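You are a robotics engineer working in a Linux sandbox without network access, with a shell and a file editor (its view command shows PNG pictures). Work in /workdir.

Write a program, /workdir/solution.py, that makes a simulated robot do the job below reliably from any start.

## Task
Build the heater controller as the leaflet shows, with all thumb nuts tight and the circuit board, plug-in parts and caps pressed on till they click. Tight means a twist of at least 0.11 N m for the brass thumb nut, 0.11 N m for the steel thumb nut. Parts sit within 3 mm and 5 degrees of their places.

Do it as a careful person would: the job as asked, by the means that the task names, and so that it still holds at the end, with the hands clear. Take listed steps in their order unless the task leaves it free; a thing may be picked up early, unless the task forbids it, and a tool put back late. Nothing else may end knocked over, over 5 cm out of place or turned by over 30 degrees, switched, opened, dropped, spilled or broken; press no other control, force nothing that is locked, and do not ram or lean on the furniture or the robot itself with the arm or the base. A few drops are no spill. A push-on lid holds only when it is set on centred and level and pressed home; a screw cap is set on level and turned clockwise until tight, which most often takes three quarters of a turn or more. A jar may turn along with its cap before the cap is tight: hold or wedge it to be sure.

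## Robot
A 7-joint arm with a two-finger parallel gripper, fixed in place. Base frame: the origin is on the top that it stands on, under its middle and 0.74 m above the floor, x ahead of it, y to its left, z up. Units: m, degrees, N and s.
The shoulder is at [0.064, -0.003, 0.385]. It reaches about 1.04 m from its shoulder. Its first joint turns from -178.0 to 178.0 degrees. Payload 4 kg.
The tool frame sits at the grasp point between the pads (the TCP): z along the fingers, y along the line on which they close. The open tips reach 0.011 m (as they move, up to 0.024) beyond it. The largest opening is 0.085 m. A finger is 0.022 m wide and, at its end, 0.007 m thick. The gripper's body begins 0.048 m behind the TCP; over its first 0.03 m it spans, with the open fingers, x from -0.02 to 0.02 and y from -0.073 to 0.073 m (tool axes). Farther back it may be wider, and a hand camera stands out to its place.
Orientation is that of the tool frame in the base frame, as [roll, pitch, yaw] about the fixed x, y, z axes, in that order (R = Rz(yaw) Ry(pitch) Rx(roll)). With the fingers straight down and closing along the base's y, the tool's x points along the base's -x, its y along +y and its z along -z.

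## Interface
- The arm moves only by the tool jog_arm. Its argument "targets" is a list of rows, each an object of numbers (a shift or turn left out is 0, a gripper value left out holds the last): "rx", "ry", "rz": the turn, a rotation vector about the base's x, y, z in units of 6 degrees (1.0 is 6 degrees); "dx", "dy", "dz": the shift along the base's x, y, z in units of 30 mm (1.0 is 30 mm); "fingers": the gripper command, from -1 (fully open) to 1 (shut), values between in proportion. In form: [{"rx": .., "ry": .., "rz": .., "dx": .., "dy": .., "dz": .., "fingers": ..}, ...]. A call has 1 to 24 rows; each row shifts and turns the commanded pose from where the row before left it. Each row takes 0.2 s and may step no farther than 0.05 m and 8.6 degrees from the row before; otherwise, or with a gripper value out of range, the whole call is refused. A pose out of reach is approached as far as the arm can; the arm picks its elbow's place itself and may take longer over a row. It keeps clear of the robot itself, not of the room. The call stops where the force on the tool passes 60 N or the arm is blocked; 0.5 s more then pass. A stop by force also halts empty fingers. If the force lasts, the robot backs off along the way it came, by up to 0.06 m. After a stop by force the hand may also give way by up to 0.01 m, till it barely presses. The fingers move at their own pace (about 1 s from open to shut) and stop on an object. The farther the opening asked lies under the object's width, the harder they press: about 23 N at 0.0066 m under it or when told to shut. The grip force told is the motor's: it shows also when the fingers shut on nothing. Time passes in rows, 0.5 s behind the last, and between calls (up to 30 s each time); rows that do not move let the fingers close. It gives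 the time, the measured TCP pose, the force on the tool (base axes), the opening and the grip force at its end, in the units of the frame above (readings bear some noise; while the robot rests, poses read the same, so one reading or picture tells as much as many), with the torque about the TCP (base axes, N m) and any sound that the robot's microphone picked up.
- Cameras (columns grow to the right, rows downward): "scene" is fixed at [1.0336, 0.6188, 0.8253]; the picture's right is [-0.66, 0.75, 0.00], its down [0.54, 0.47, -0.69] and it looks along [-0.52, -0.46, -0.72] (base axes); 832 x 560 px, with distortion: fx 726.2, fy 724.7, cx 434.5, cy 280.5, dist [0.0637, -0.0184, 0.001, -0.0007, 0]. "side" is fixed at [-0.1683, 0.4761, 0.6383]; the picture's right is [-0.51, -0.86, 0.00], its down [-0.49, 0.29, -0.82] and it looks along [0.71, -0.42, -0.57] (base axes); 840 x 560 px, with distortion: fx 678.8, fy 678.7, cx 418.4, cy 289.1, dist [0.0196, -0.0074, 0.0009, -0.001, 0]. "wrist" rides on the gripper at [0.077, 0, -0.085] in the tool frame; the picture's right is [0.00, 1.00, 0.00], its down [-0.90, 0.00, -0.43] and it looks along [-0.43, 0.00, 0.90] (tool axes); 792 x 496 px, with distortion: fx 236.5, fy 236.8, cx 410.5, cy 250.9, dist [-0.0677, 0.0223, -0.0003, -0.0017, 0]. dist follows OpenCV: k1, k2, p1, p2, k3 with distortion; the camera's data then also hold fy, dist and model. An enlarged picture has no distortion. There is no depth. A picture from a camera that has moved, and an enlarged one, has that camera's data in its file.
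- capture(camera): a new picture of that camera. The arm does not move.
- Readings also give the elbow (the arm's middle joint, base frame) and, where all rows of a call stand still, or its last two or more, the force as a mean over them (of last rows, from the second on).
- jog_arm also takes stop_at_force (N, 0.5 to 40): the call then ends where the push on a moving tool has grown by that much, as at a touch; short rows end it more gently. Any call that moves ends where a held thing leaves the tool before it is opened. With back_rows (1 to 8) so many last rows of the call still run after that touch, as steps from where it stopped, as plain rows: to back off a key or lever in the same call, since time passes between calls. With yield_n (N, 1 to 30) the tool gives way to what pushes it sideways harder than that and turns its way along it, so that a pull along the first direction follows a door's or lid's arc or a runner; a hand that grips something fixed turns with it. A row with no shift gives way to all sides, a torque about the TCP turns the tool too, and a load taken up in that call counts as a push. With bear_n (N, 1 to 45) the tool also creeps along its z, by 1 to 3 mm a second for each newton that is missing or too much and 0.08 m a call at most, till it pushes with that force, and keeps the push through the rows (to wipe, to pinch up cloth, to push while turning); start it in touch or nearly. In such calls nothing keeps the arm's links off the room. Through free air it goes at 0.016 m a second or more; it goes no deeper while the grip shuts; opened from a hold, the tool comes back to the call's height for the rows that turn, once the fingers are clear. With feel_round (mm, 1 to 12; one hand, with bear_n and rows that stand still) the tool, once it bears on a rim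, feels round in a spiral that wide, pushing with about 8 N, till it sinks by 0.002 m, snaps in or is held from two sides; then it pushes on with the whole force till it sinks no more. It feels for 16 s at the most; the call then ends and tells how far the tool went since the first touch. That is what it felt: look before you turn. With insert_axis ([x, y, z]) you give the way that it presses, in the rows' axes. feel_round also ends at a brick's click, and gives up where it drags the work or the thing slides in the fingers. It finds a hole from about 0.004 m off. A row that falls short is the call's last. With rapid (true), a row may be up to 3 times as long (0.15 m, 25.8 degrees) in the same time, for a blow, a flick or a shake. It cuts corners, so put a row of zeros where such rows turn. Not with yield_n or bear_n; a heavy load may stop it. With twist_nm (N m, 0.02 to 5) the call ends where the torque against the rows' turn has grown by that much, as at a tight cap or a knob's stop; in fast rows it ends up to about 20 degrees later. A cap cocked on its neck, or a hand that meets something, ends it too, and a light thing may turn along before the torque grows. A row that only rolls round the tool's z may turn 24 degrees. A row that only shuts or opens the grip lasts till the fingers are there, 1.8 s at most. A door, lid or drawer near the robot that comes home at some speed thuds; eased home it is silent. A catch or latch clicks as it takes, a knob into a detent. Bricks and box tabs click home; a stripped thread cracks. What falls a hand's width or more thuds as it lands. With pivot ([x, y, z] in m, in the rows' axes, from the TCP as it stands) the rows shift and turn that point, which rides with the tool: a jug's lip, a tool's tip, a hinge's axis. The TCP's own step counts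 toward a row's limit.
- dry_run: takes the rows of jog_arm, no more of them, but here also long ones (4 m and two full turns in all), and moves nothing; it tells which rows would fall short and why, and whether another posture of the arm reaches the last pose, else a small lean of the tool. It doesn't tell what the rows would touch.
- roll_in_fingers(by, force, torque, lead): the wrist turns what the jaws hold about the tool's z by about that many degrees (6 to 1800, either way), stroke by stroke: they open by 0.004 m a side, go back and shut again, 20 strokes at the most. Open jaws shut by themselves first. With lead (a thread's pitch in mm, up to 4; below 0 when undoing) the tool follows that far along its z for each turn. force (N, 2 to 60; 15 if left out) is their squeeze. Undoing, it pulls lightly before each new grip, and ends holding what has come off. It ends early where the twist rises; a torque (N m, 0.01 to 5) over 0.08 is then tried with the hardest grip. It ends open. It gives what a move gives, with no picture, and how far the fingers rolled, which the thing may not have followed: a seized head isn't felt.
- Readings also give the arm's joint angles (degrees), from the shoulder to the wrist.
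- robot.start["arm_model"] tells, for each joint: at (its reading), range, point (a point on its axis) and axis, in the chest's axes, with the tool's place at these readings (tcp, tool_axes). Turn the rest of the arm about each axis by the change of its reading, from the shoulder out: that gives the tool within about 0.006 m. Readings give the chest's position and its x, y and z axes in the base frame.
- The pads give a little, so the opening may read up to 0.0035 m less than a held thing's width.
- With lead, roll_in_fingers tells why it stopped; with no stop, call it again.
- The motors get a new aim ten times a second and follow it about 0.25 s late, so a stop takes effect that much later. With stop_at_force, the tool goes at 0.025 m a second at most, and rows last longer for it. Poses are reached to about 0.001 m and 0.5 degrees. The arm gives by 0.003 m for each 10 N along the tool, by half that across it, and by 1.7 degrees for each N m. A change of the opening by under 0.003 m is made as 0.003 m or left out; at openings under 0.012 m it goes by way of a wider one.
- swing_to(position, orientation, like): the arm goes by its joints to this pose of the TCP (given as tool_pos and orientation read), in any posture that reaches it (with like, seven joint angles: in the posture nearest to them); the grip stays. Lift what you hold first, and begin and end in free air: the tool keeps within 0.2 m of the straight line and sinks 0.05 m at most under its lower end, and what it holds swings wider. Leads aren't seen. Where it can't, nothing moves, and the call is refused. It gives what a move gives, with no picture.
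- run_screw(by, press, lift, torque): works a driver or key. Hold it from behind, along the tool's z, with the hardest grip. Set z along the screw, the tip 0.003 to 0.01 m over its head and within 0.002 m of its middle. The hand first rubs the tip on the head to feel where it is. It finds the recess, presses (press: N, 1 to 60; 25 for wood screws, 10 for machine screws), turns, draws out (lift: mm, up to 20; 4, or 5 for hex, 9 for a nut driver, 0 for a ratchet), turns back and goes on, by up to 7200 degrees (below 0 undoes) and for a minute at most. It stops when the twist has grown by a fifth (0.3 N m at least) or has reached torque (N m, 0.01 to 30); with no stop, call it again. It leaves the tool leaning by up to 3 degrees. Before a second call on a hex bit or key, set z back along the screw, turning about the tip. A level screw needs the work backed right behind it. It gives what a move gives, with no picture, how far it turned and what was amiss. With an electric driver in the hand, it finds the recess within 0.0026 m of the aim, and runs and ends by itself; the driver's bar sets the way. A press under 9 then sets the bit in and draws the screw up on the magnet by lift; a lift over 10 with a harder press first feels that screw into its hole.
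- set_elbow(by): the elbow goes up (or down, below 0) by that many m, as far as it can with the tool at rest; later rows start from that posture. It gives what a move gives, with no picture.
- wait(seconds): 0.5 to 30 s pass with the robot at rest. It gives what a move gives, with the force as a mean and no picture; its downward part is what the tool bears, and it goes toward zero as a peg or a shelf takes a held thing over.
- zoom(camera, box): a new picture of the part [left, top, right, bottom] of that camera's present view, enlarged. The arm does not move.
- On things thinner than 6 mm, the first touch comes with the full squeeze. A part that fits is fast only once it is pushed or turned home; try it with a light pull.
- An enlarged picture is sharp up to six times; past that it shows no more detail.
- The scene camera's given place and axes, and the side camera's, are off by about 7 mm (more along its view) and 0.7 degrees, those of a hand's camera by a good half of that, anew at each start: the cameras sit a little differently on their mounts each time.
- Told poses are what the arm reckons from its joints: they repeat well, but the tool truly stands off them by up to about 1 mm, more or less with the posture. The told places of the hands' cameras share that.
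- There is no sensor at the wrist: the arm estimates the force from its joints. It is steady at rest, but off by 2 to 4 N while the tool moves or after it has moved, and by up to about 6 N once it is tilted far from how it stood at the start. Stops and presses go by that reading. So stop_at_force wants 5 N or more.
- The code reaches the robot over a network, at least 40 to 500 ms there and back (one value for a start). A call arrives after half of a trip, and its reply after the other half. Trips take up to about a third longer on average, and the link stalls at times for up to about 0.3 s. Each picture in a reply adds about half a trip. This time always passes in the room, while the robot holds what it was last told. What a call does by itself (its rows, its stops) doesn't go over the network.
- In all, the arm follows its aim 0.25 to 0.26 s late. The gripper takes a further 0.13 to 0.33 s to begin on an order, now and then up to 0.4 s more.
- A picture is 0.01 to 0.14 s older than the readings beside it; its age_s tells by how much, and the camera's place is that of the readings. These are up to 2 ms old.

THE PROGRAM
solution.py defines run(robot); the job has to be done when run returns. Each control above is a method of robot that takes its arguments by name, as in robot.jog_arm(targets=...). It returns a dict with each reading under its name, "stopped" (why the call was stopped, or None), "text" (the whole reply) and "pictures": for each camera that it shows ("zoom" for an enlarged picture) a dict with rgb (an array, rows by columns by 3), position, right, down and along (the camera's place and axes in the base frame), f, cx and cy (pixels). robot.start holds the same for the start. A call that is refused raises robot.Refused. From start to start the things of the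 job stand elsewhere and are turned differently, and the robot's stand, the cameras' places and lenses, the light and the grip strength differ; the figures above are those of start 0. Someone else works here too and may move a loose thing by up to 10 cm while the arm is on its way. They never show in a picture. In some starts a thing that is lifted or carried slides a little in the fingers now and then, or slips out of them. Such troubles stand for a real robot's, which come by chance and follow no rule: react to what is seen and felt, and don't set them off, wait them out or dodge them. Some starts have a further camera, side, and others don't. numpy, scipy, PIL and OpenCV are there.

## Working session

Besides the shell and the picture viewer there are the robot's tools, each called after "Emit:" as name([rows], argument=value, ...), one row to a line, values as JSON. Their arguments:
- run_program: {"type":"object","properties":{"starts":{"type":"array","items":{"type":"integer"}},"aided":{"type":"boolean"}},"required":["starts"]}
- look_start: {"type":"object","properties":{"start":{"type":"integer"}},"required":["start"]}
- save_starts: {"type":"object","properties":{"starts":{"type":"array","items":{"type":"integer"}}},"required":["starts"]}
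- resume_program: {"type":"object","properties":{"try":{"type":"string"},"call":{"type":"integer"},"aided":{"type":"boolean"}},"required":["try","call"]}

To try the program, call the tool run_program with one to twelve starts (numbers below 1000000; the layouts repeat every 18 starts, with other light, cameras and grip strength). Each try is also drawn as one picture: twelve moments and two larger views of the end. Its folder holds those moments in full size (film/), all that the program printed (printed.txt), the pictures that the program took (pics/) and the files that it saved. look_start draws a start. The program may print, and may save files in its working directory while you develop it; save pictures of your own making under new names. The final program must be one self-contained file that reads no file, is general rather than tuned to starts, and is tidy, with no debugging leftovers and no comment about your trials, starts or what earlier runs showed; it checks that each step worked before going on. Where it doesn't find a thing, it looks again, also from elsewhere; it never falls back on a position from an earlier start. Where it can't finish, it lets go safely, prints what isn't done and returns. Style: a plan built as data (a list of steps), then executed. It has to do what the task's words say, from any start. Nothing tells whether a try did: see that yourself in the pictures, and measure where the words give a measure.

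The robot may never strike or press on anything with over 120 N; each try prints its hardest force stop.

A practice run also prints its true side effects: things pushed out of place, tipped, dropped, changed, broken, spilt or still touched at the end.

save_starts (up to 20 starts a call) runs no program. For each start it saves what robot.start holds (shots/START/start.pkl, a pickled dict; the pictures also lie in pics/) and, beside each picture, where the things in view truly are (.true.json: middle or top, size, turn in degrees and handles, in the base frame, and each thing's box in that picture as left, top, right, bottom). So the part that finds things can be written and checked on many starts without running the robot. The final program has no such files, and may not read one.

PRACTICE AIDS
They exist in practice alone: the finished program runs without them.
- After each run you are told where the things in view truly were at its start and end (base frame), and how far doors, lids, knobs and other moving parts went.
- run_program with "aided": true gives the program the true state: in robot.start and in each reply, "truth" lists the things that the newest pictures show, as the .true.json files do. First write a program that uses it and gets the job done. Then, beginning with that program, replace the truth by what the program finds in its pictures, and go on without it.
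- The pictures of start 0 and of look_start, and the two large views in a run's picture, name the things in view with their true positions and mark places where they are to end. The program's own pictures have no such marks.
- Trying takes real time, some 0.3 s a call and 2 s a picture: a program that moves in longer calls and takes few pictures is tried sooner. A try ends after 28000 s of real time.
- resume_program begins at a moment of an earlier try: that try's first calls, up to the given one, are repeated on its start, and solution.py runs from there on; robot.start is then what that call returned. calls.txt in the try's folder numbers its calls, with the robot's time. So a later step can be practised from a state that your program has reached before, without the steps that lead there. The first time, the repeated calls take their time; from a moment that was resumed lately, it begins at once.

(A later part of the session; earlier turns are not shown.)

```bash
cd /workdir; cat src/30_vision.py
```

```text
# ------------------------------------------------------------------------------------------ seeing

@dataclass(eq=False)
class Body:
    """A shape at a place: in the base frame, or in the tool's frame while it is held."""
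    shape: Shape
    pose: np.ndarray
    held: bool = False

    def placed(self, view):
        return view.tool @ self.pose if self.held else self.pose

    @property
    def corners(self):
        return apply(self.pose, self.shape.corners)

    @property
    def middle(self):
        return apply(self.pose, self.shape.middle)

    def clashes(self, others):
        """Whether much of this body lies inside the others."""
        return np.mean(gaps(apply(self.pose, self.shape.core), others) < 0) > 0.25


def gaps(points, bodies):
    """Each point's distance from the nearest of the bodies; below zero inside."""
    return np.min([body.shape.distance(apply(inverse(body.pose), points)) for body in bodies], axis=0)


class View:
    """A picture without distortion, with its camera and the hand's state when it was taken."""
    WAYS = 8

    def __init__(self, picture):
        axes = np.column_stack([picture["right"], picture["down"], picture["along"]])
        self.camera = frame(picture["position"], Rotation.from_matrix(axes).as_matrix())
        self.f, self.centre = float(picture["f"]), np.array([picture["cx"], picture["cy"]])
        self.rgb = np.ascontiguousarray(picture["rgb"])
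        if picture.get("dist") is not None:
            lens = np.array([[self.f, 0, picture["cx"]], [0, picture.get("fy", self.f), picture["cy"]], [0, 0, 1]])
            ideal = np.array([[self.f, 0, picture["cx"]], [0, self.f, picture["cy"]], [0, 0, 1]])
            self.rgb = cv2.undistort(self.rgb, lens, np.array(picture["dist"], float), None, ideal)
        self.size = np.array(self.rgb.shape[1::-1])
        self.image = cv2.GaussianBlur(np.sqrt(self.rgb.astype(np.float32) + 8) * 22, (0, 0), 0.9)
        self.tool = self.hand = None
        self._evidence = {}

    def placed(self, camera, tool, opening):
        """Sets where the camera really was, and where and how wide open the hand was."""
        self.camera, self.tool, self.hand = camera, tool, Body(hand_shape(opening), IDENTITY, held=True)
        return self

    def on_hand(self, mount, opening):
        tool = self.camera @ inverse(MOUNT)
        return self.placed(tool @ mount, tool, opening)

    @property
    def eye(self):
        return self.camera[:3, 3]

    def project(self, points):
        local = (points - self.eye) @ self.camera[:3, :3]
        return self.f * local[..., :2] / np.maximum(local[..., 2:], 1e-3) + self.centre

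    def inside(self, pixels, border=4):
        return np.all((pixels > border) & (pixels < self.size - 1 - border), axis=-1)

    def ray(self, pixels):
        flat = (np.asarray(pixels, float) - self.centre) / self.f
        return np.concatenate([flat, np.ones_like(flat[..., :1])], axis=-1) @ self.camera[:3, :3].T

    def at_height(self, pixels, height):
        ray = self.ray(pixels)
        return self.eye + ray * (height - self.eye[2]) / np.minimum(ray[..., 2:], -1e-3)

    def scale(self, point):
        """Pixels to the metre at that point."""
        return self.f / max((point - self.eye) @ self.camera[:3, 2], 0.02)

    def sample(self, image, pixels):
        pixels = pixels.astype(np.float32)
        return cv2.remap(image, pixels[..., 0], pixels[..., 1], cv2.INTER_LINEAR, borderMode=cv2.BORDER_REPLICATE)

    def unhidden(self, points, others):
        clear = np.ones(len(points), bool)
        if len(points):
            sight = np.linspace(points.mean(0), self.eye, 12)
            width = np.abs(points - sight[0]).max() * 1.7 + np.linalg.norm(sight[1] - sight[0]) / 2
            for other, grown in others:
                back = inverse(other.placed(self))
                if (np.abs(apply(back, sight) - other.shape.middle) < other.shape.half + width).all(1).any():
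                    clear &= ~other.shape.hides(apply(back, points), apply(back, self.eye), grown)
        return clear

    def edges(self, body, others=(), stride=1):
        """A body's visible edge points, their pixels and their normals in the picture."""
        pose = body.placed(self)
        points, directions, facing = body.shape.outline(apply(inverse(pose), self.eye))
        points, directions = apply(pose, points[facing][::stride]), directions[facing][::stride] @ pose[:3, :3].T
        pixels = self.project(points)
        tangents = self.project(points + MM * directions) - pixels
        keep = self.inside(pixels) & (np.linalg.norm(tangents, axis=1) > 0.25 * MM * self.scale(pose[:3, 3]))
        if not self.hand or body.shape is not self.hand.shape:
            screens = [(body, -0.3 * MM)] + [(other, -0.1 * MM) for other in others if other is not body]
            screens += [(self.hand, (0.25 if body.held else 1.2) * MM)] if self.hand else []
            keep[keep] = self.unhidden(points[keep], screens)
        return points[keep], pixels[keep], unit(tangents[keep])[:, ::-1] * (-1, 1)

    def nearest_edges(self, pixels, normals, reach):
        """How far along each normal the picture has an edge, and whether it has one."""
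        offsets = np.arange(-reach - 2, reach + 3, dtype=float)
        lines = pixels[:, None] + offsets[:, None] * normals[:, None]
        sideways = 1.5 * normals[:, None, ::-1] * (-1, 1)
        left, middle, right = (self.sample(self.image, lines + k * sideways) for k in (-1, 0, 1))
        profile = (left + middle + right) / 3
        strength = np.linalg.norm(profile[:, 2:] - profile[:, :-2], axis=2) / 2
        askew = np.linalg.norm(right - left, axis=2)[:, 2:-2] / 3
        before, here, after = strength[:, :-2], strength[:, 1:-1], strength[:, 2:]
        peak = (here > before) & (here >= after) & (here > 2.2) & (here > 1.3 * askew)
        offsets = offsets[2:-2] + 0.5 * (before - after) / np.where(peak, before - 2 * here + after, -1e3)
        merit = np.where(peak, np.sqrt(here) * np.exp(-2 * (offsets / reach) ** 2), 0)
        best = np.arange(len(pixels)), merit.argmax(1)
        return offsets[best], merit[best] > 0

    def evidence(self, slack):
        """For each way that an edge may run, how well one shows within slack pixels of each pixel."""
        if slack not in self._evidence:
            dx, dy = (cv2.Sobel(self.image, cv2.CV_32F, *order, scale=1 / 8) for order in ((1, 0), (0, 1)))
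            xx, yy, xy = (dx * dx).sum(2), (dy * dy).sum(2), (dx * dy).sum(2)
            disc = cv2.getStructuringElement(cv2.MORPH_ELLIPSE, (2 * (slack // 2) + 1,) * 2)
            maps = []
            for angle in np.arange(self.WAYS) * np.pi / self.WAYS:
                c, s = float(np.cos(angle)), float(np.sin(angle))
                across = np.maximum(c * c * xx + 2 * c * s * xy + s * s * yy, 0)
                strength = np.sqrt(across) - 1.7 * np.sqrt(np.maximum(xx + yy - across, 0))
                level = cv2.dilate(np.clip((strength - 1.2) / 4, 0, 1), disc)
                maps.append(cv2.GaussianBlur(level, (0, 0), max(0.5, slack / 3)))
            self._evidence[slack] = np.uint8(255 * np.array(maps) * np.pad(np.ones(self.size[::-1] - 2), 1))
        return self._evidence[slack]


def spread(sideways, upward, tilt, twist):
    """How far a pose may be off (mm, mm, degrees, degrees), as a sigma for each of its six ways."""
    return np.r_[np.array([sideways, sideways, upward]) * MM, np.radians([tilt, tilt, twist])]


def search(views, shape, poses, shifts, slack, others=(), held=False, points=110):
    """Tries each pose at each shift. Gives (score, pose) with each pose's best shift, the best first."""
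    results = []
    for pose in poses:
        total, count = np.zeros(len(shifts)), 0
        for view in views:
            body = Body(shape, pose, held)
            places, _, normals = view.edges(body, others, stride=max(1, len(shape.edges) // (2 * points)))
            local = np.float32((places - view.eye) @ view.camera[:3, :3]).T[:, None]
            steps = np.float32((shifts @ view.tool[:3, :3].T if held else shifts) @ view.camera[:3, :3]).T[:, :, None]
            x, y, depth = local + steps
            u, v = (np.clip(np.int32(view.f * each / depth + float(centre + 0.5)), 0, size - 1)
                    for each, centre, size in zip((x, y), view.centre, view.size))
            ways = np.round(np.arctan2(normals[:, 1], normals[:, 0]) * View.WAYS / np.pi).astype(int) % View.WAYS
            maps = view.evidence(int(np.clip(2 * round(slack * view.scale(body.placed(view)[:3, 3]) / 2), 2, 12)))
            total += maps.take((ways * view.size[1] + v) * view.size[0] + u).sum(1) / 255
            count += len(places)
        results.append((total.max() / (count + 12 * len(views)), shift(*shifts[total.argmax()]) @ pose))
    return sorted(results, key=lambda result: -result[0])


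def grid(radius, step, heights=(0.0,)):
    line = np.arange(-round(radius / step), round(radius / step) + 1) * step
    return lattice(line, line, heights)


def edge_equations(view, body, others, reach):
    """Each seen edge point's miss in pixels, and its gradient against a shift of the point."""
    points, pixels, normals = view.edges(body, others)
    if not len(points):
        return points, points, np.zeros(0), 0
    offsets, found = view.nearest_edges(pixels, normals, reach)
    local = (points - view.eye) @ view.camera[:3, :3]
    slope = np.column_stack([normals, -np.sum(normals * local[:, :2], 1) / local[:, 2]]) * view.f / local[:, 2:]
    return points[found], (slope @ view.camera[:3, :3].T)[found], offsets[found], len(points)


def lever(points, gradients, pose, outer):
    """Gradients against a nudge of pose, whose outer frame stands at outer."""
    return np.hstack([gradients @ outer[:3, :3], np.cross(points - (outer @ pose)[:3, 3], gradients) @ outer[:3, :3]])


def solve(rows, misses, drift, sigma, width):
    """A robust least-squares step that also pulls back towards the first guess."""
    step, prior = np.zeros(len(sigma)), 1.5 ** 2 / sigma ** 2
    for _ in range(5):
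        weights = 1 / (1 + ((misses - rows @ step) / width) ** 2)
        step = np.linalg.solve(rows.T @ (rows * weights[:, None]) + np.diag(prior),
                               rows.T @ (weights * misses) - prior * drift)
    return step


def match(views, body, others=()):
    """The share of a body's visible edge points that have an edge under them, and how many are visible."""
    hits = total = 0
    for view in views:
        _, _, misses, count = edge_equations(view, body, others, 3)
        allowed = np.clip(0.3 * MM * view.scale(body.placed(view)[:3, 3]), 1.0, 2.5)
        hits, total = hits + np.sum(np.abs(misses) < allowed), total + count
    return hits / (total + 8), total


def fit(views, body, sigma, others=(), reaches=(10, 8, 6, 4, 3, 3), anchor=None):
    """Moves the body's pose onto the edges in the pictures and tells how well it matches."""
    anchor = body.pose if anchor is None else anchor
    for reach in reaches:
        rows, misses = [], []
        for view in views:
            points, gradients, miss, _ = edge_equations(view, body, others, reach)
            rows.append(lever(points, gradients, body.pose, view.tool if body.held else IDENTITY))
            misses.append(miss)
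        step = solve(np.vstack(rows), np.concatenate(misses), difference(body.pose, anchor), sigma, reach / 4)
        body.pose = nudged(body.pose, step)
    return match(views, body, others)[0]


def sight_chassis(views, chassis, reach):
    """Where the chassis shows to cameras whose places are not yet well known: (score, pose)."""
    turned = [chassis.pose @ turn("z", more) for more in np.arange(-2.5, 3)]
    seen = Body(chassis.shape, search(views, chassis.shape, turned, grid(reach, 0.0015), 0.002, points=200)[0][1])
    fit(views, seen, spread(3, 3, 1, 1))
    return fit(views, seen, spread(10, 10, 1, 1), reaches=(4, 3, 3)), seen.pose


def calibrate(views, finger_views, chassis, seen):
    """Finds how the hand camera really sits, from the chassis as each view has seen it and from the pads."""
    anchor = chassis.pose

    def disagreement(step):
        correction, pose = nudged(MOUNT, step[:6]) @ inverse(MOUNT), nudged(anchor, step[6:])
        misses = [difference(view.tool @ correction @ inverse(view.tool) @ each, pose) / spread(0.3, 0.6, 0.3, 0.1)
                  for view, each in zip(views, seen)]
        return np.concatenate(misses + [step / np.r_[spread(4, 4, 0.5, 0.5), spread(20, 2, 0.15, 5)]])

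    step = least_squares(disagreement, np.zeros(12), x_scale=1e-3, loss="soft_l1").x
    mount, chassis.pose = nudged(MOUNT, step[:6]), nudged(anchor, step[6:])
    sigma = np.r_[spread(4, 4, 0.5, 0.5), spread(20, 2, 0.03, 5), np.tile(spread(0.04, 0.04, 0.01, 0.01), len(views))]
    slips = np.zeros((len(views), 6))
    for round_, reach in enumerate((8, 8, 6, 6, 6, 4, 3, 3)):
        if round_ == 3:
            depths, fingers = np.arange(-6, 6, 0.25) * MM, finger_views[0].hand.shape
            depth = max(depths, key=lambda z: match(finger_views, Body(fingers, shift(z=z), True))[0])
            mount, chassis.pose = shift(z=-depth) @ mount, shift(z=depth) @ chassis.pose
        rows, misses = [], []
        for index, view in enumerate(views + finger_views):
            on_chassis = index < len(views)
            view.camera = (nudged(view.tool, slips[index]) if on_chassis else view.tool) @ mount
            points, gradients, miss, _ = edge_equations(view, chassis if on_chassis else view.hand, (), reach)
            row = np.zeros((len(miss), len(sigma)))
            row[:, :6] = -lever(points, gradients, mount, view.tool)
            if on_chassis:
                row[:, 6:12] = lever(points, gradients, chassis.pose, IDENTITY)
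                row[:, 12 + 6 * index:18 + 6 * index] = -lever(points, gradients, view.tool, IDENTITY)
            rows.append(row)
            misses.append(miss)
        drift = np.r_[difference(mount, MOUNT), difference(chassis.pose, anchor), slips.ravel()]
        step = solve(np.vstack(rows), np.concatenate(misses), drift, sigma, reach / 4)
        mount, chassis.pose = nudged(mount, step[:6]), nudged(chassis.pose, step[6:12])
        slips += step[12:].reshape(-1, 6)
    for view in views + finger_views:
        view.camera = view.tool @ mount
    return mount


def find_chassis(view):
    """Looks for a grey plate on the yellowish mat, then tests the chassis' edges there: (score, pose)."""
    cell, height, shape = 5 * MM, (MAT_THICKNESS - MAT_TOP) * MM, chassis_shape()
    xs, ys = np.meshgrid(np.arange(-0.5, 1.0, cell), np.arange(-1.0, 1.0, cell))
    pixels = view.project(np.dstack([xs, ys, np.full_like(xs, height)]))
    logs = np.log(view.sample(view.rgb, pixels).astype(np.float32) + 10)
    yellowness = np.clip((logs[..., 0] + logs[..., 1]) / 2 - logs[..., 2], -0.2, 0.45)
    x, y = np.meshgrid(*[np.arange(-30, 31) * cell] * 2)
    yaws, responses = np.arange(0, 180, 5), []
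    for c, s in zip(np.cos(np.radians(yaws)), np.sin(np.radians(yaws))):
        outside = np.maximum(np.abs(c * x + s * y) - 0.095, np.abs(c * y - s * x) - 0.065)
        plate, ring = outside < 0, (outside > 0) & (outside < 0.03)
        responses.append(cv2.filter2D(yellowness, -1, ring / ring.sum() - plate / plate.sum()))
    responses = np.array(responses) * (view.inside(pixels, 30) & (np.hypot(xs, ys) < 0.8))
    poses = []
    for _ in range(5):
        k, row, column = np.unravel_index(responses.argmax(), responses.shape)
        responses[:, max(row - 16, 0):row + 16, max(column - 16, 0):column + 16] = 0
        poses += [shift(xs[row, column], ys[row, column], height) @ turn("z", yaws[k] + flip + more)
                  for flip in (0, 180) for more in (-10, -5, 0, 5, 10)]
    results = [(0.0, poses[0])]
    for _, pose in search([view], shape, poses, grid(0.018, 0.003), 0.004, points=200)[:6]:
        body = Body(shape, pose)
        fit([view], body, spread(10, 8, 0.7, 4), reaches=(5, 4, 3, 3))
        score, count = match([view], body)
        results.append((score * min(1.0, count / 400), body.pose))
    return max(results, key=lambda result: result[0])
```

```bash
cd /workdir; cat src/35_finder.py; grep -n -i "nut" src/20_models.py
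```

```text
# -------------------------------------------------------------------------------- finding the parts

def in_colour(rgb, name):
    colour = COLOURS[name]
    hue, saturation, value = np.moveaxis(cv2.cvtColor(np.float32(rgb), cv2.COLOR_RGB2HSV), -1, 0)
    hue = (hue + 30) % 360 - 30
    return np.all([(low <= each) & (each <= high) for each, low, high in
                   zip((hue, saturation, value), colour[::2], colour[1::2])], axis=0)


def white_balance(views, chassis):
    """The gains that give the mat its usual colour."""
    points = apply(chassis, lattice(np.arange(-340, 350, 10), np.arange(75, 190, 10), [MAT_TOP]) * MM)
    pixels = [view.project(points) for view in views]
    colours = [view.sample(view.rgb, each[None])[0][view.inside(each)] for view, each in zip(views, pixels)]
    return MAT_COLOUR / np.median(np.vstack(colours), axis=0)


class TopView:
    """Pictures laid flat at some height (mm) over the mat, to pick out the spots where a part may lie."""
    CELL, CORNER = 1.5 * MM, np.array([-0.45, -0.33])

    def __init__(self, views, bench, gains, height):
        self.views, self.bench, self.height = views, bench, (MAT_TOP + height) * MM
        axes = (np.arange(low, (high + 5) * MM, self.CELL) for low, high in zip(self.CORNER, TABLE_HIGH))
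        xs, ys = np.meshgrid(*axes)
        self.points = apply(bench, np.dstack([xs, ys, np.full_like(xs, self.height)]))
        self.images, self.free = [], []
        for view in views:
            pixels = view.project(self.points)
            blurred = cv2.GaussianBlur(view.rgb, (0, 0), max(0.5, 0.4 * self.CELL * view.f / view.eye[2]))
            self.images.append(np.float32(view.sample(blurred, pixels) * gains))
            self.free.append(np.uint8(view.inside(pixels)))
            self._cover(view, self.free[-1], view.hand)

    def _cover(self, view, free, body, floor=-np.inf):
        eye = apply(inverse(self.bench), view.eye)
        for corners in apply(inverse(self.bench) @ body.placed(view), body.shape.corners).reshape(-1, 8, 3):
            if corners[:, 2].min() < eye[2] and corners[:, 2].max() > floor:
                flat = eye + (corners - eye) * (eye[2] - self.height) / np.maximum(eye[2] - corners[:, 2:], 0.02)
                hull = cv2.convexHull(np.int32(np.round((flat[:, :2] - self.CORNER) / self.CELL)))
                cv2.fillConvexPoly(free, hull, 0)
                cv2.polylines(free, [hull], True, 0, 2)

    def cover(self, body, all_of_it=True):
        """Leaves out what this body hides: all of it, or just those of its solids that reach this view's height."""
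        for view, free in zip(self.views, self.free):
            self._cover(view, free, body, -np.inf if all_of_it else self.height - 2 * MM)

    def spots(self, kind, count):
        """The likeliest places of a part of this kind."""
        radius = round(kind.patch * MM / self.CELL)
        disc = np.float32(cv2.getStructuringElement(cv2.MORPH_ELLIPSE, (2 * radius + 1,) * 2))
        total, seen = 0.0, 0.5
        for image, free in zip(self.images, self.free):
            mask = in_colour(image, kind.colour)
            if kind.colour == "gold":
                mask &= in_colour(image, "brass") | (image.max(2) > 1.2)
            response = cv2.filter2D(np.float32(mask & free), -1, disc / disc.sum())
            if kind.colour == "steel":
                response = np.minimum(2 * response, 1) * self.roundness(image, free, radius + 2)
            total, seen = total + response * free, seen + free
        response, spots = cv2.GaussianBlur(np.float32(total / seen), (0, 0), radius / 3), []
        while len(spots) < count and response.max() > 0.06:
            row, column = np.unravel_index(response.argmax(), response.shape)
            spots.append(self.points[row, column])
            cv2.circle(response, (int(column), int(row)), 2 * radius + 2, 0, -1)
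        return spots

    @staticmethod
    def roundness(image, free, radius):
        """How much the edges round each cell run all ways, as they do round a small thing."""
        grey = np.log(image.mean(2) + 0.05)
        dx, dy = cv2.Sobel(grey, -1, 1, 0), cv2.Sobel(grey, -1, 0, 1)
        weight = cv2.erode(free, np.ones((3, 3))) / (dx * dx + dy * dy + 0.1)
        xx, yy, xy = (cv2.blur(each * weight, (2 * radius + 1,) * 2) for each in (dx * dx, dy * dy, dx * dy))
        return 2 * (xx + yy - np.hypot(xx - yy, 2 * xy))


def distinct(rotations, symmetry, degrees):
    """The rotations without those that give a part of this symmetry nearly the same look as an earlier one."""
    kept, limit = [], np.cos(np.radians(degrees))
    for rotation in rotations:
        if kept:
            x, _, z = np.einsum("nij,ij->jn", np.array(kept)[:, :3, :3], rotation[:3, :3])
            if np.any((z > limit) & ((symmetry == 0) | ((np.abs(x) if symmetry == 2 else x) > limit))):
                continue
        kept.append(rotation)
    return kept


@cache
def tumbled(kind):
    """The ways in which a part that has fallen may be turned."""
    if kind.is_small:
        anyhow = [frame(rotation=each) for each in Rotation.random(2500, 0).as_matrix()]
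        return distinct(anyhow, kind.symmetry, 20 if kind.symmetry else 14)
    rolls = (0, 25, 50, 70, 90, 110, 130, 155) if kind.is_panel else (-26, -13, 0, 13, 26)
    yaws = np.arange(0, 180 if kind.is_panel or kind.symmetry == 2 else 360, 5)
    return [turn("z", yaw) @ turn("y", pitch) @ turn("x", roll)
            for yaw, pitch, roll in itertools.product(yaws, (-24, -11, 0, 11, 24), rolls)]


def standing_at(kind, rotation, spot, level, eye):
    """The part's pose in this rotation on that level, with its middle in line with the eye and the spot."""
    height = level + kind.shape.middle @ rotation[2, :3] - kind.shape.lowest(rotation[2, :3])
    return shift(*eye + (spot - eye) * (eye[2] - height) / (eye[2] - spot[2])) @ rotation @ shift(*-kind.shape.middle)


def colour_share(views, body, colour, gains, others=()):
    """How much of what shows of the body's first solid has this colour."""
    coloured, shown = 0.0, 1e-6
    for view in views:
        points = apply(body.placed(view), body.shape.core)
        pixels = view.project(points)
        clear = view.inside(pixels) & view.unhidden(points, [(other, 0) for other in (*others, view.hand)])
        area = cv2.contourArea(cv2.convexHull(np.float32(pixels)))
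        coloured += area * np.sum(clear & in_colour(view.sample(view.rgb, pixels[None]) * gains, colour)[0])
        shown += area * clear.sum()
    return coloured / shown


def best_fit(views, kind, poses, reach, others, tries):
    """Shifts each pose by up to reach onto the edges and fits the likeliest ones: (score, pose)."""
    slack = max(reach / 6, 0.1 * kind.shape.radius if kind.is_small else 0.003)
    results = [(0.0, poses[0])]
    for _, pose in search(views, kind.shape, poses, grid(reach, slack * 0.7), slack, others, points=70)[:tries]:
        body = Body(kind.shape, pose)
        results.append((refine(views, body, spread(3, 3, 8, 8), others, 2 * slack), body.pose))
    return max(results, key=lambda result: result[0])


def refine(views, body, sigma, others, miss):
    """Fits a body that may be off by miss."""
    first = np.clip(miss * max(view.scale(body.placed(view)[:3, 3]) for view in views), 4, 24)
    return fit(views, body, sigma, others, np.round(np.geomspace(first, 3, 7)).astype(int))


def recognise(views, kind, spot, levels, others, thorough=True):
    """Finds how a part of this kind lies near the spot, on one of these levels: (score, pose)."""
    eye = min((view.eye for view in views), key=lambda eye: np.linalg.norm(eye[:2] - spot[:2]))
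    step, reach = np.clip(0.17 / kind.shape.radius, 3, 15), 0.006 + 0.3 * kind.shape.radius
    rests = distinct([turn("z", yaw) @ turn(*rest) for rest in kind.rests for yaw in np.arange(0, 360, step)],
                     kind.symmetry, step / 2)
    poses = [standing_at(kind, rotation, spot, level, eye) for level in levels for rotation in rests]
    score, pose = best_fit(views, kind, poses, reach, others, 5)
    if thorough and score < (0.75 if kind.is_small else 0.6):
        middle = apply(pose, kind.shape.middle)
        for level in {min(levels), max(levels)}:
            poses = [standing_at(kind, rotation, middle, level, eye) for rotation in tumbled(kind)]
            other = best_fit(views, kind, poses, 0.006 if kind.is_small else reach, others, 10)
            score, pose = max((score, pose), other, key=lambda result: result[0])
    return score, pose


def find_panels(views, kind, chassis, others):
    """Scans the mat for panels of this kind's length that stand in their feet: (score, pose), the best first."""
    stood, found, results = kind.shape.joined(feet_shape(kind.shape)), [], []
    for x, y, yaw in itertools.product(np.arange(-300, 301, 60), np.arange(-160, 161, 54), (0, 90)):
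        pose = chassis @ shift(x * MM, y * MM, MAT_TOP * MM) @ turn("z", yaw)
        near = sorted(views, key=lambda view: np.linalg.norm(view.eye - pose[:3, 3]))[:3]
        found += search(near, stood, [pose], grid(0.03, 0.0025) @ chassis[:3, :3].T, 0.003, points=90)
    for _, pose in sorted(found, key=lambda result: -result[0])[:14]:
        along = lattice(np.arange(-70, 70, 2), (-2, -1, 0, 1, 2), [0]) * MM @ pose[:3, :3].T
        leaning = [pose @ turn("x", angle) for angle in (-2, 0, 2)]
        body = Body(stood, search(views, stood, leaning, along, 0.001, others)[0][1])
        if all(apart(body.pose, other)[0] > 0.01 for _, other in results):
            results.append((refine(views, body, spread(3, 0.5, 2, 2), others, 0.001), body.pose))
    return sorted(results, key=lambda result: -result[0])


def find_fallen(views, kind, spot, reach, others):
    """Scans the first view for a panel that lies anyhow within reach of the spot: (score, pose), the best first."""
    eye, border, found, results = views[0].eye, border_shape(kind.shape), [], []
    for height in (0.005, 0.03, 0.055):
        poses = [standing_at(kind, rotation, spot, spot[2] + height, eye) for rotation in tumbled(kind)]
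        for _, pose in search(views[:1], border, poses, grid(reach, 0.004), 0.005)[:150]:
            along = np.linspace(-0.018, 0.018, 13)[:, None, None] * unit(eye - apply(pose, border.middle))
            found += search(views, border, [pose], (along + grid(0.004, 0.002)).reshape(-1, 3), 0.003)
    for _, pose in sorted(found, key=lambda result: -result[0])[:30]:
        body = Body(kind.shape, pose)
        refine(views, body, spread(3, 3, 8, 8), [], 0.006)
        if all(np.linalg.norm(body.middle - apply(other, border.middle)) > 0.003 for _, other in results):
            settle(views, body, others)
            score, count = match(views, Body(border.joined(kind.shape), body.pose), others)
            results.append((score * min(1.0, 2.5 * count / len(views) / len(kind.shape.edges)), body.pose))
    return sorted(results, key=lambda result: -result[0])


def settle(views, body, others):
    """Fits a panel, which may lean either way and whose close pairs of edges are easily mistaken for each other."""
    corners, across = body.corners, body.pose[:3, 1]
    foot = frame(corners[np.argsort(corners[:, 2])[:4]].mean(0))
    foot = foot @ turn("z", np.degrees(np.arctan2(-across[0], across[1])))
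    leaning = [foot @ turn("x", angle) @ inverse(foot) @ body.pose for angle in np.arange(-6, 6.1, 0.5)]
    shifts = lattice(np.arange(-3, 3.1, 0.5), np.arange(-3, 3.1, 0.5), np.arange(-2, 2.1, 1)) * MM
    body.pose = search(views, body.shape, leaning, shifts, 0.0005, others)[0][1]
    return refine(views, body, spread(1, 0.6, 1, 1), others, 0.001)


def find_mark(views, kind, pose, others):
    """Which way round a panel in this pose is, by its mark: (score, pose)."""
    (shape, place), screens = kind.mark, [Body(kind.shape, pose), *others]
    scores = [refine(views, Body(shape, pose @ flip @ place), spread(1, 1, 1, 1), screens, 0.002) for flip in FLIPS]
    return max(scores), pose @ FLIPS[int(np.argmax(scores))]
76:def nut_shape():
259:    "brass nut": Kind(nut_shape(), "brass", 8, 0, round_pinches(18, 2.6, 12), ANY_SIDE),
260:    "steel nut": Kind(nut_shape(), "steel", 8, 0, round_pinches(18, 2.6, 12), ANY_SIDE, tint=0.12),
```

```bash
cd /workdir; sed -n 60,100p src/20_models.py; sed -n 195,290p src/20_models.py; cat dev/lib.py
```

```text
    return shape


def board_shape():
    shape = Shape(2.0).box(0, 0, 0, 1.6, 83.9, 55.8, foot=False)
    for x, y in BOARD_HOLES:
        shape.ring(x, y, 1.6, 5.0)
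    for x in SOCKETS.values():
        shape.box(x, 0, 1.6, 10.95, 15.75, 17.75, foot=False).patch(x, 0, 10.95, 8.6, 10.6)
    return shape


def plug_shape():
    return Shape(1.2).box(0, 0, 7, 23.9, 13.9, 17.9, rounding=0.8).box(0, 0, 0, 9, 7.9, 9.9, rounding=0.8)


def nut_shape():
    shape = Shape(1.2).cylinder(0, 0, 2.6, 12, 18.0, foot=True).ring(0, 0, 12, 5.6).ring(0, 0, 0, 5.6, facing=-1)
    return shape.cylinder(0, 0, 0, 3.6, 10.0, foot=True)


def cap_shape(diameter):
    shape = Shape(1.2).cylinder(0, 0, 0, 13.6, diameter, foot=True).ring(0, 0, 0, 6.8, facing=-1)
    shape.ring(0, 0, 8, diameter, facing=0, rim=True).ring(0, 0, 14.9, diameter - 2.4)
    return shape.solid(0, 0, 13.6, 14.9, diameter - 2.4, diameter - 2.4, cylinder=True)


def panel_shape(length):
    """A held panel shows edge-on, so its four corners are drawn densely."""
    shape = Shape(3.0).box(0, 0, 0, PANEL_HEIGHT, length, PANEL_THICKNESS)
    shape.pitch = 0.3
    for i, k in itertools.product((-1, 1), (-1, 1)):
        x, z = i * length / 2, PANEL_HEIGHT * (1 + k) / 2
        shape.line((x, -1, z), (x, 1, z), (i, 0, 0), (0, 0, k))
    return shape


def border_shape(panel):
    """A panel drawn as a plain rectangle, with as many points on its ends as on its long sides."""
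    shape, (x, _, z) = Shape(3.0).solid(0, 0, 0, PANEL_HEIGHT, 0, 0), panel.corners.max(0) / MM
    for a, b in (((-x, 0), (x, 0)), ((-x, z), (x, z)), ((-x, 0), (-x, z)), ((x, 0), (x, z))):
    for x, roll, skew in itertools.product(np.linspace(-1, 1, 7) * (length / 2 - 12), (90, -90), range(-30, 31, 10)):
        c, s = np.cos(np.radians(skew)), np.sin(np.radians(abs(skew)))
        width = c * PANEL_HEIGHT + s * PANEL_THICKNESS
        pinch, = pinches((0, 0, -s * PANEL_HEIGHT / 2), width, 22, PANEL_THICKNESS, [0])
        found.append(replace(pinch, pose=middle @ shift(x * MM) @ turn("x", roll + skew) @ pinch.pose,
                             most_tilt=10 if skew else 30))
    return found


@dataclass(eq=False)
class Kind:
    """What a sort of part looks like, how it may lie and how it can be held."""
    shape: Shape
    colour: str
    patch: float                    # radius of the coloured patch that it shows from above, mm
    symmetry: int                   # how many like places it has in a turn about its z; 0 for a round part
    pinches: list
    rests: tuple = (("x", 0),)      # the turns that bring it from upright to each way that it may lie
    perch: Shape = None             # what keeps it off the mat at first
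    tint: float = 0.3               # the least share of it that has its colour
    mark: tuple = None              # what tells which way round a panel is

    @property
    def is_panel(self):
        return self.patch == 0

    @property
    def perch_height(self):
        return -self.perch.lowest(UP) if self.perch else 0.0

    @property
    def is_small(self):
        return self.shape.radius < 0.03


MAT_COLOUR = np.array([0.75, 0.69, 0.57])
COLOURS = {    # least and greatest hue, saturation and value, in the light in which the mat has MAT_COLOUR
    "red": (-14, 11, 0.4, 1, 0.25, 3), "orange": (12, 29, 0.5, 1, 0.35, 3), "brass": (33, 66, 0.45, 1, 0.25, 3),
    "yellow": (38, 62, 0.45, 1, 0.4, 3), "gold": (35, 75, 0.05, 1, 0.7, 3), "green": (100, 152, 0.17, 1, 0.15, 3),
    "teal": (100, 230, 0.06, 1, 0.1, 3), "blue": (205, 240, 0.25, 1, 0.2, 3), "purple": (252, 295, 0.22, 1, 0.2, 3),
    "steel": (-30, 330, 0, 0.17, 0.15, 3), "silver": (-30, 330, 0, 0.35, 0.38, 3),
    "black": (-30, 330, 0, 0.5, 0, 0.35), "glossy black": (-30, 330, 0, 0.17, 0, 0.6),
}
ALONG, ACROSS = (0, 180), (90, 270)
ANY_SIDE = (("x", 0), ("y", 90), ("x", 90), ("x", 180))
FLIPS = [shift(z=PANEL_HEIGHT / 2 * MM) @ turn("x", roll) @ turn("z", yaw) @ shift(z=-PANEL_HEIGHT / 2 * MM)
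         for yaw in ALONG for roll in ALONG]
PLUG_PINCHES = (pinches((0, 0, 15.5), 17.9, 12, 15, ALONG) + pinches((0, 0, 15.5), 13.9, 16, 15, ACROSS)
                + pinches((0, 0, 12), 23.9, 7, 9, [0], 90) + pinches((0, 0, 12), 23.9, 7, 9, [0], -90))
KINDS = {
    "lid": Kind(lid_shape(), "glossy black", 60, 1, pinches((2, -8, 10), 29.2, 22, 14, ALONG),
                perch=perch_shape(8, 65, 100), tint=0),
    "circuit board": Kind(board_shape(), "green", 27, 1, pinches((0, 0, 6.3), 17.75, 22, 9, ALONG),
                          perch=perch_shape(7.7, 25, 40), tint=0),
    "vent panel": Kind(panel_shape(SHORT_PANEL), "teal", 0, 2, panel_pinches(SHORT_PANEL), tint=0.08),
    "silver panel": Kind(panel_shape(LONG_PANEL), "silver", 0, 1, panel_pinches(LONG_PANEL), mark=socket_mark()),
    "black panel": Kind(panel_shape(LONG_PANEL), "black", 0, 1, panel_pinches(LONG_PANEL), mark=inlet_mark()),
    "heat sink": Kind(heat_sink_shape(), "gold", 23, 2,
                      pinches((0, 0, 6), 47.7, 56, 12, ACROSS) + pinches((0, 0, 6), 79.7, 30, 12, ALONG), tint=0),
    "relay": Kind(relay_shape(), "blue", 13, 2,
                  pinches((0, 0, 12), 42.8, 30, 16, ACROSS) + pinches((0, 0, 12), 59.8, 30, 16, ALONG), tint=0),
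    "orange cap": Kind(cap_shape(28), "orange", 11, 0, round_pinches(28, 0, 14.9), ANY_SIDE),
    "green cap": Kind(cap_shape(18), "green", 8, 0, round_pinches(18, 0, 14.9), ANY_SIDE),
    **{f"{colour} plug": Kind(plug_shape(), colour, 8, 2, PLUG_PINCHES, ANY_SIDE) for colour in SOCKETS},
    "brass nut": Kind(nut_shape(), "brass", 8, 0, round_pinches(18, 2.6, 12), ANY_SIDE),
    "steel nut": Kind(nut_shape(), "steel", 8, 0, round_pinches(18, 2.6, 12), ANY_SIDE, tint=0.12),
}
LEAFLET_PLACE = shift(y=-120.6 * MM) @ turn("x", 30)


# ---------------------------------------------------------------------------------------- the hand

OPEN = 0.085
MOUNT = shift(0.0768, 0, -0.0847) @ turn("y", -25.5) @ turn("z", 90)


def tip_reach(opening):
    """How far the finger tips lie beyond the TCP; they swing forward on their links as they close."""
    return np.sqrt(0.0575 ** 2 - (opening / 2 - 0.0057) ** 2) - 0.0335


def hand_shape(opening):
    """What the hand camera sees of the hand."""
    shape, tip, gap = Shape(2.0), tip_reach(opening) / MM, opening / 2 / MM
    for k in (-1, 1):
        shape.pitch = 2.0
        for x, y in ((11, 6.66), (11, 1.57), (-10.7, 0)):
            shape.line((x, k * (gap + y), tip - 36), (x, k * (gap + y), tip - 8), (1, 0, 0))
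        shape.pitch = 0.4
        shape.line((-4, k * gap, tip), (4, k * gap, tip), (1, 0, 0))
        shape.line((11, k * (gap + 1.9), tip - 37.15), (11, k * (gap + 6.3), tip - 37.15), (1, 0, 0))
        shape.solid(0, k * (gap + 3.33), tip - 37.2, tip, 21.7, 6.66)
        shape.solid(0, k * (gap + 11), tip - 50, tip - 6, 15, 10)
        for part in (0, 0.33, 0.66, 1):
            y, z = (1 - part) * (gap + 9) + part * 13, (1 - part) * (tip - 46) - part * 72
            shape.solid(0, k * y, z - 9, z + 9, 37, 16)
import glob, pickle, sys, json, time
for f in sorted(glob.glob('/workdir/src/*.py')): exec(compile(open(f).read(),f,'exec'))
def _truth(s):
    out=[]
    for c in ('scene','side','wrist'):
        try: T=json.load(open(f'/workdir/shots/{s}/pics/000_{c}.true.json'))['things']
        except FileNotFoundError: continue
        for t in T:
            if not any(t['name']==o['name'] and t['centre']==o['centre'] for o in out): out.append(t)
    return out
def matpose(s):
    lid=[t for t in _truth(s) if 'lid' in t['name']][0]; a=round(wrapped(lid['yaw']-180)/45)*45
    return shift(*lid['centre'][:2])@turn('z',a)@shift(-0.76,0.045)
def true_chassis(s): return matpose(s)@shift(0.522,-0.010,0.0177)
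def start(s): return pickle.load(open(f'/workdir/shots/{s}/start.pkl','rb'))
def overlay(view,bodies,others=(),k=1):
    im=cv2.resize(view.rgb[:,:,::-1],None,fx=k,fy=k)
    for b in bodies:
        p,uv,n=view.edges(b,others)
        if not len(p): continue
        d,g=view.nearest_edges(uv,n,3)
        for (a,c),e,gg in zip(uv,d,g): cv2.circle(im,(int(round(k*(a+.5)-.5)),int(round(k*(c+.5)-.5))),1,(0,255,0) if gg and abs(e)<1.2 else (0,0,255),-1)
    return im
import os
def runviews(d,mount=None):
    ps=sorted((f for f in glob.glob(d+'/pics/*.png') if not os.path.basename(f).startswith('000_')),key=lambda f:int(os.path.basename(f).split('_')[0]))
    vs=sorted(glob.glob(d+'/v[0-9]*.pkl')); out={}
    assert len(ps)>=len(vs),(len(ps),len(vs))
    for a,b in zip(ps[len(ps)-len(vs):],vs): out[int(os.path.basename(b)[1:5])]=(a,b)
    return out
def loadview(ab,mount=None):
    p=pickle.load(open(ab[1],'rb')); p['rgb']=cv2.imread(ab[0])[:,:,::-1]; w=min(p['width'] or 0,OPEN)
    if p.get('outlook') is not None: return View(p).placed(p['outlook'],p['tool'],w)
    return View(p).on_hand(p['mount'] if mount is None else mount,w)
SURV={0:'runs/006_start0',**{s:f'runs/007_start{s}' for s in (1,2,3,4,7,8,9,10,11,13,14,15)}}
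def survey(s):
    ch,m=pickle.load(open(SURV[s]+'/cal.pkl','rb')); return ch,m,[loadview(x,m) for x in list(runviews(SURV[s]).values())[6:14]]
class Fake:
    def __init__(s,st):
        s.start=dict(st); s.start['pictures']={n:dict(q,rgb=np.zeros(q['rgb'],np.uint8)) for n,q in st['pictures'].items()}
def world(run,call):
    d=pickle.load(open(f'/workdir/runs/{run}/s{call:04d}.pkl','rb')); w=Workplace(Fake(d['start']),[s.part for s in PLAN])
    w.anchor(d.get('bench',d['chassis'])); w.chassis.pose=d['chassis']; w.hand.mount=d['mount']; w.hand.outlooks=d['outlooks']; w.gains=d['gains']
    for so,ed,p in d['feet']: sh=Shape(3); sh.solids,sh.edges=so,ed; w.fixtures.append(Body(sh,p)); w.feet+=w.fixtures[-1:]*(len(so)==4)
    for p,q in zip(w.parts,d['parts']): p.pose,p.held,p.seated,p.score=q[:4]
    return w
def fmt(p): return f"[{p[0,3]*1e3:.1f} {p[1,3]*1e3:.1f} {p[2,3]*1e3:.1f} | {' '.join('%.1f'%x for x in Rotation.from_matrix(p[:3,:3]).as_euler('xyz',degrees=True))}]"
def unfmt(s):
    a=[float(x) for x in s.strip('[]').replace('|',' ').split()]; return frame(np.array(a[:3])*MM,Rotation.from_euler('xyz',a[3:],degrees=True).as_matrix())
import warnings; warnings.simplefilter('ignore')
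```

```bash
cd /workdir; sed -n 75,211p src/10_geometry.py; cat dev/hook.py
```

```text
def heading(pose):
    return np.degrees(np.arctan2(pose[1, 0], pose[0, 0]))


def lean(pose):
    return np.degrees(np.arccos(np.clip(pose[2, 2], -1, 1)))


def wrapped(degrees):
    return (degrees + 180.0) % 360.0 - 180.0


def hand_down(yaw, tilt=0.0):
    """Fingers down with the camera on the side of yaw; a positive tilt raises the camera's side."""
    return turn("z", yaw) @ turn("y", -tilt) @ turn("x", 180)


# ------------------------------------------------------------------------------------------ shapes

class Shape:
    """Edges (for seeing) and solids (for hiding and clearance) of a rigid thing, drawn in millimetres."""

    def __init__(self, pitch):
        self.pitch = pitch
        self.edges = np.zeros((0, 13))    # point, direction, the two faces' normals, rounding
        self.solids = np.zeros((0, 7))    # centre, half sizes, 1 for an upright cylinder

    def _add(self, points, direction, normal, other, rounding=0.0):
        columns = [np.broadcast_to(c, points.shape) for c in (points * MM, direction, normal, other)]
        self.edges = np.vstack([self.edges, np.hstack(columns + [np.full((len(points), 1), rounding * MM)])])

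    def line(self, a, b, normal, other=None, rounding=0.0):
        a, b = np.array(a, float), np.array(b, float)
        count = max(2, round(np.linalg.norm(b - a) / self.pitch))
        along = (np.arange(count)[:, None] + 1.0) / (count + 1)
        self._add(a + along * (b - a), unit(b - a), normal, normal if other is None else other, rounding)
        return self

    def ring(self, x, y, z, diameter, facing=1, rim=False):
        count = max(12, round(np.pi * diameter / self.pitch))
        angle = np.arange(count) * 2 * np.pi / count
        out = np.column_stack([np.cos(angle), np.sin(angle), 0 * angle])
        self._add(out * diameter / 2 + (x, y, z), np.cross(UP, out), facing * UP, out if rim else facing * UP)
        return self

    def patch(self, x, y, z, length, width):
        corners = [(x + i * length / 2, y + j * width / 2, z) for i, j in ((-1, -1), (1, -1), (1, 1), (-1, 1))]
        for a, b in zip(corners, corners[1:] + corners[:1]):
            self.line(a, b, UP)
        return self

    def solid(self, x, y, low, high, length, width, cylinder=False):
        row = np.array([x, y, (low + high) / 2, length / 2, width / 2, (high - low) / 2]) * MM
        self.solids = np.vstack([self.solids, np.r_[row, cylinder]])
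        return self

    def box(self, x, y, low, high, length, width, rounding=0.0, foot=True):
        centre = np.array([x, y, (low + high) / 2])
        half = np.array([length, width, high - low]) / 2 - rounding
        for axis, i, j in itertools.product(range(3), (-1, 1), (-1, 1)):
            along, normal, other = np.roll(np.eye(3), -axis, axis=0) * [[1], [i], [j]]
            if foot or min(normal[2], other[2]) >= 0:
                middle = centre + half * (normal + other)
                self.line(middle - half * along, middle + half * along, normal, other, rounding)
        return self.solid(x, y, low, high, length, width)

    def cylinder(self, x, y, low, high, diameter, chamfer=0.0, foot=False):
        self.ring(x, y, high, diameter - 2 * chamfer, rim=True)
        if foot:
            self.ring(x, y, low, diameter - 2 * chamfer, facing=-1, rim=True)
        for i, j in itertools.product((-1, 1), (-1, 1)):
            self.line((x, y, low + chamfer), (x, y, high - chamfer), (i, 0, 0), (0, j, 0), diameter / 2)
        return self.solid(x, y, low, high, diameter, diameter, cylinder=True)

    def joined(self, other):
        both = Shape(self.pitch)
        both.edges, both.solids = np.vstack([self.edges, other.edges]), np.vstack([self.solids, other.solids])
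        return both

    def outline(self, eye):
        """Edge points, their directions and whether they face an eye at this place."""
        point, direction, normal, other = np.split(self.edges[:, :12], 4, axis=1)
        rounding = self.edges[:, 12]
        sight = unit(eye - point)
        a, b = np.sum(normal * sight, 1), np.sum(other * sight, 1)
        bulge = unit(normal * np.abs(b)[:, None] + other * np.abs(a)[:, None])
        facing = np.where(rounding > 0, a * b < 0, np.maximum(a, b) > 0.08)
        return point + rounding[:, None] * bulge, direction, facing

    def hides(self, points, eye, grown):
        """Whether the solids, grown by that much, stand between each point and the eye."""
        half = np.maximum(self.solids[:, 3:6] + grown, 1e-5).T[:, :, None]
        origin = points.T[:, None] - self.solids.T[:3, :, None]
        ray = (eye - points).T[:, None] + 1e-12
        middle, reach = -origin / ray, half / np.abs(ray)
        near, far = np.maximum((middle - reach).max(0), 0), np.minimum((middle + reach).min(0), 1)
        closest = -np.sum(origin[:2] * ray[:2], 0) / np.sum(ray[:2] ** 2, 0)
        x, y = origin[:2] + np.minimum(np.maximum(closest, near), far) * ray[:2]
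        return ((near < far) & ((self.solids[:, 6:] == 0) | (x * x + y * y < half[0] ** 2))).any(0)

    def distance(self, points):
        """Each point's distance from the nearest solid; below zero inside."""
        gap = np.abs(points[:, None] - self.solids[:, :3]) - self.solids[:, 3:6]
        round_ = self.solids[:, 6] > 0
        radial = np.linalg.norm(points[:, None, :2] - self.solids[round_, :2], axis=2)
        gap[:, round_, 0], gap[:, round_, 1] = radial - self.solids[round_, 3], -1.0
        return (np.linalg.norm(np.maximum(gap, 0), axis=2) + np.minimum(gap.max(2), 0)).min(1)

    def lowest(self, up):
        """How far the solids reach along this direction, at the least."""
        half = self.solids[:, 3:6]
        flat = np.where(self.solids[:, 6] > 0, half[:, 0] * np.hypot(*up[:2]), half[:, :2] @ np.abs(up[:2]))
        return np.min(self.solids[:, :3] @ up - flat - half[:, 2] * abs(up[2]))

    @cached_property
    def corners(self):
        signs = np.array(list(itertools.product((-1, 1), repeat=3)))
        return (self.solids[:, None, :3] + signs * self.solids[:, None, 3:6]).reshape(-1, 3)

    @cached_property
    def core(self):
        """Points well inside the first solid."""
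        return self.solids[0, :3] + lattice(*[np.linspace(-0.6, 0.6, 5)] * 3) * self.solids[0, 3:6]

    @cached_property
    def middle(self):
        return (self.corners.min(0) + self.corners.max(0)) / 2

    @cached_property
    def half(self):
        return self.corners.max(0) - self.middle

    @cached_property
    def radius(self):
        return float(np.linalg.norm(self.half))

# ======== DEV HOOKS
import warnings; warnings.simplefilter('ignore')
import sys, builtins, pickle, time as _time, traceback
_LOG=open('log.txt','w'); _T0=_time.time(); VIEWS=[]
def log(*a): builtins.print(*a,file=_LOG,flush=True)
def fmt(p): return f"[{p[0,3]*1e3:.2f} {p[1,3]*1e3:.2f} {p[2,3]*1e3:.2f} | {' '.join('%.2f'%x for x in Rotation.from_matrix(p[:3,:3]).as_euler('xyz',degrees=True))}]"
def fd(e): return f"[{' '.join('%.2f'%x for x in e[:3]*1e3)} | {' '.join('%.2f'%x for x in np.degrees(e[3:]))}]"
NC=[0]; WP=[None]
STATE=None; CAP=4000
class Spy:
    def __init__(s,r):
        s._r=r; s.start=r.start; s.Refused=r.Refused
        if STATE:
            s.start=dict(STATE['start'],**{k:v for k,v in r.start.items() if k!='pictures'}); NC[0]=STATE['call']
            for q in s.start['pictures'].values(): q['rgb']=np.zeros(q['rgb'],np.uint8)
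    def __getattr__(s,n):
        def f(**k):
            if _time.time()-_T0>CAP: raise SystemError('dev time cap')
            try: r=getattr(s._r,n)(**k)
            except s._r.Refused as e:
                NC[0]+=1; log(f'#{NC[0]} {n} REFUSED {e} {k}'); raise
            NC[0]+=1
            if n in('zoom','capture'):
                p=dict(list(r['pictures'].values())[0]); p.update(tool=WP[0].hand.tool,width=WP[0].hand.width,mount=WP[0].hand.mount if WP[0] else None,outlook=WP[0].hand.outlooks.get(k['camera']))
                log(f'#{NC[0]} {n} {k["camera"]}')
                if SAVE:
                    q=dict(p); q['rgb']=None; pickle.dump(q,open(f'v{NC[0]:04d}.pkl','wb'))
                return r
            a={x:y for x,y in k.items() if x not in('targets','position','orientation','like')}
            if 'targets' in k:
                t=k['targets']; a['n']=len(t); a['d']=[round(sum(x.get(c,0) for x in t)*30,2) for c in('dx','dy','dz')]
                if 'fingers' in t[-1]: a['w']=round((1-t[-1]['fingers'])*42.5,1)
            if 'like' in k: a['err']=round(float(np.abs(np.array(k['like'])-r['joint angles']).max()),1)
            T=frame(r['tool_pos'],Rotation.from_euler('xyz',r['orientation'],degrees=True).as_matrix())
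            if WP[0] is not None and WP[0].bench.pose is not None: T=inverse(WP[0].bench.pose)@T
            std=('clock','tool_pos','orientation','ft_force','mean force','moment','width','gripper_force','joint angles','elbow','stopped','text','pictures','truth','chest position','chest axes',"joints allow a turn about the tool's z of")
            ex={x:y for x,y in r.items() if x not in std and not x.startswith('stopped')}
            log(f"#{NC[0]} t={r['clock']:.0f}/{_time.time()-_T0:.0f} {n} {a} -> [{' '.join('%.1f'%x for x in T[:3,3]*1e3)}] F={r['ft_force']} w={r['width']*1e3:.1f} g={r['gripper_force']} {(r['stopped'] or '').replace('the force on the tool changed by as much as was asked','TOUCH').split('; the commanded')[0]} {ex or ''}"+(f" M={r['moment']}" if n=='roll_in_fingers' or 'twist_nm' in k else ''))
            if TEXT: log('   '+r['text'].replace('\n',' ; '))
            return r
        return f
SAVE=True; TEXT=False
_refine=refine
def refine(views,body,sigma,others,miss):
    p0=body.pose; r=_refine(views,body,sigma,others,miss)
    if sys._getframe(1).f_code.co_name not in('best_fit','find_panels','see_held','<listcomp>','check','find_fallen','settle','find_mark'):
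        log(f'   fit[{sys._getframe(1).f_code.co_name}] {getattr(body,"name","body")} {r:.2f} moved {fd(difference(body.pose,p0))} at {fmt(body.pose if body.held else inverse(WP[0].bench.pose)@body.pose)}')
    return r
def traced(cls,name,show=None):
    f=getattr(cls,name)
    def g(self,*a,**k):
        t=_time.time(); who=next((x.name for x in a if isinstance(x,Part)),'')
        try: r=f(self,*a,**k)
        except Exception as e: log(f'== {name} {who} RAISED {type(e).__name__} {e}'); raise
        if not (name=='best_grasp' and 'on_end' in (sys._getframe(1).f_code.co_name,sys._getframe(2).f_code.co_name)): log(f'== {name} {who} {_time.time()-t:.0f}s',show(self,r,*a) if show else '')
        return r
    setattr(cls,name,g)
def pp(p): return 'None' if p.pose is None else fmt(p.pose if p.held else inverse(WP[0].bench.pose)@p.pose)
traced(Workplace,'inspect',lambda s,r,p:f'{r} {p.score:.2f} {pp(p)} lean {lean(p.pose):.0f} or {p.oriented}')
traced(Workplace,'survey',lambda s,r:''.join(f'\n     {p.name} {pp(p)}' for p in s.parts))
traced(Planner,'best_grasp',lambda s,r,*a:f'cost {r[0]:.1f}'+(f' tilt {r[1].tilt:.0f} w {r[1].width*1e3:.1f} open {r[2].opening*1e3:.1f} gcost {r[1].cost:.1f} {fmt(r[1].pose)}' if r[1] else ''))
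def save_state(w,tag):
    pickle.dump(dict(chassis=w.chassis.pose,bench=w.bench.pose,mount=w.hand.mount,outlooks=w.hand.outlooks,gains=w.gains,feet=[(f.shape.solids,f.shape.edges,f.pose) for f in w.fixtures[5:]],parts=[(p.pose,p.held,p.seated,p.score) for p in w.parts],start={k:(v if k!='pictures' else {n:dict(q,rgb=q['rgb'].shape) for n,q in v.items()}) for k,v in w.hand.robot.start.items()}),open(f's{NC[0]:04d}.pkl','wb'))
    log('#### STATE',NC[0],tag)
def load_state(w,d):
    w.anchor(d.get('bench',d['chassis'])); w.chassis.pose=d['chassis']; w.hand.mount=d['mount']; w.hand.outlooks=d['outlooks']; w.gains=d['gains']
    for so,ed,p in d['feet']: sh=Shape(3); sh.solids,sh.edges=so,ed; w.fixtures.append(Body(sh,p)); w.feet+=w.fixtures[-1:]*(len(so)==4)
    for p,q in zip(w.parts,d['parts']): p.pose,p.held,p.seated,p.score=q


def tr_step():
    f=Fitter.fit_part
    def g(self,part,step):
        save_state(self.place,'begin '+part.name); t=_time.time()
        r=f(self,part,step); log('@@ DONE' if r else '@@ FAILED',part.name,pp(part),f'{_time.time()-t:.0f}s'); return r
    Fitter.fit_part=g
    rc=Fitter.recover
    def rr(self,part,*a,**k):
        log('@@ TROUBLE',part.name,sys.exc_info()[1]); return rc(self,part,*a,**k)
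    Fitter.recover=rr
tr_step()
_sc=sight_chassis
def sight_chassis(views,ch,reach):
    r=_sc(views,ch,reach)
    if reach>0.03: log(f'== fixed camera {r[0]:.2f}',fd(difference(r[1],ch.pose)))
    return r
traced(Fitter,'drag'); traced(Fitter,'make_room',lambda s,r,p:f'{r} {fmt(inverse(WP[0].bench.pose)@WP[0].chassis.pose)}'); traced(Planner,'way_out',lambda s,r,p,g:'None' if r is None else f'{fmt(inverse(WP[0].bench.pose)@r[0])} pull {np.round(r[2]@WP[0].bench.pose[:3,:3]*1e3)}'); traced(Planner,'on_end',lambda s,r,*a:' '.join('%.0f'%c for c,_ in r)); traced(Workplace,'sifted',lambda s,r,v,k,f:' '.join(fmt(inverse(WP[0].bench.pose)@p) for p in r[:3]))
traced(Fitter,'set_down',lambda s,r,p,a:fmt(inverse(WP[0].bench.pose)@a.place)); traced(Fitter,'take'); traced(Fitter,'align',lambda s,r,p,st,rc,a:'seat '+fmt(inverse(WP[0].bench.pose)@a.place)+' tool_z_at_seat %.1f'%((inverse(WP[0].bench.pose)@a.place@s.grasp.pose)[2,3]*1e3)); traced(Fitter,'check',lambda s,r,p,*a:f'{r} {p.score:.2f} '+fmt(inverse(WP[0].chassis.pose)@p.pose)); traced(Fitter,'see_held',lambda s,r,p,*a:f'{p.score:.2f} '+fmt(p.pose))
def print(*a): log('@@ PRINT',*a)
_Workplace=Workplace
def Workplace(robot,names):
    w=_Workplace(Spy(robot),names); WP[0]=w
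    if STATE:
        load_state(w,STATE); w.find_chassis=w.calibrate=w.survey=lambda:None
    return w
_run=run
def run(robot):
    try: _run(robot)
    except Exception: log('@@ CRASH',traceback.format_exc()); builtins.print('CRASH')
    builtins.print('seated',sum(p.seated for p in WP[0].parts),'troubles',sum('@@ TROUBLE' in l for l in open('log.txt')))
```

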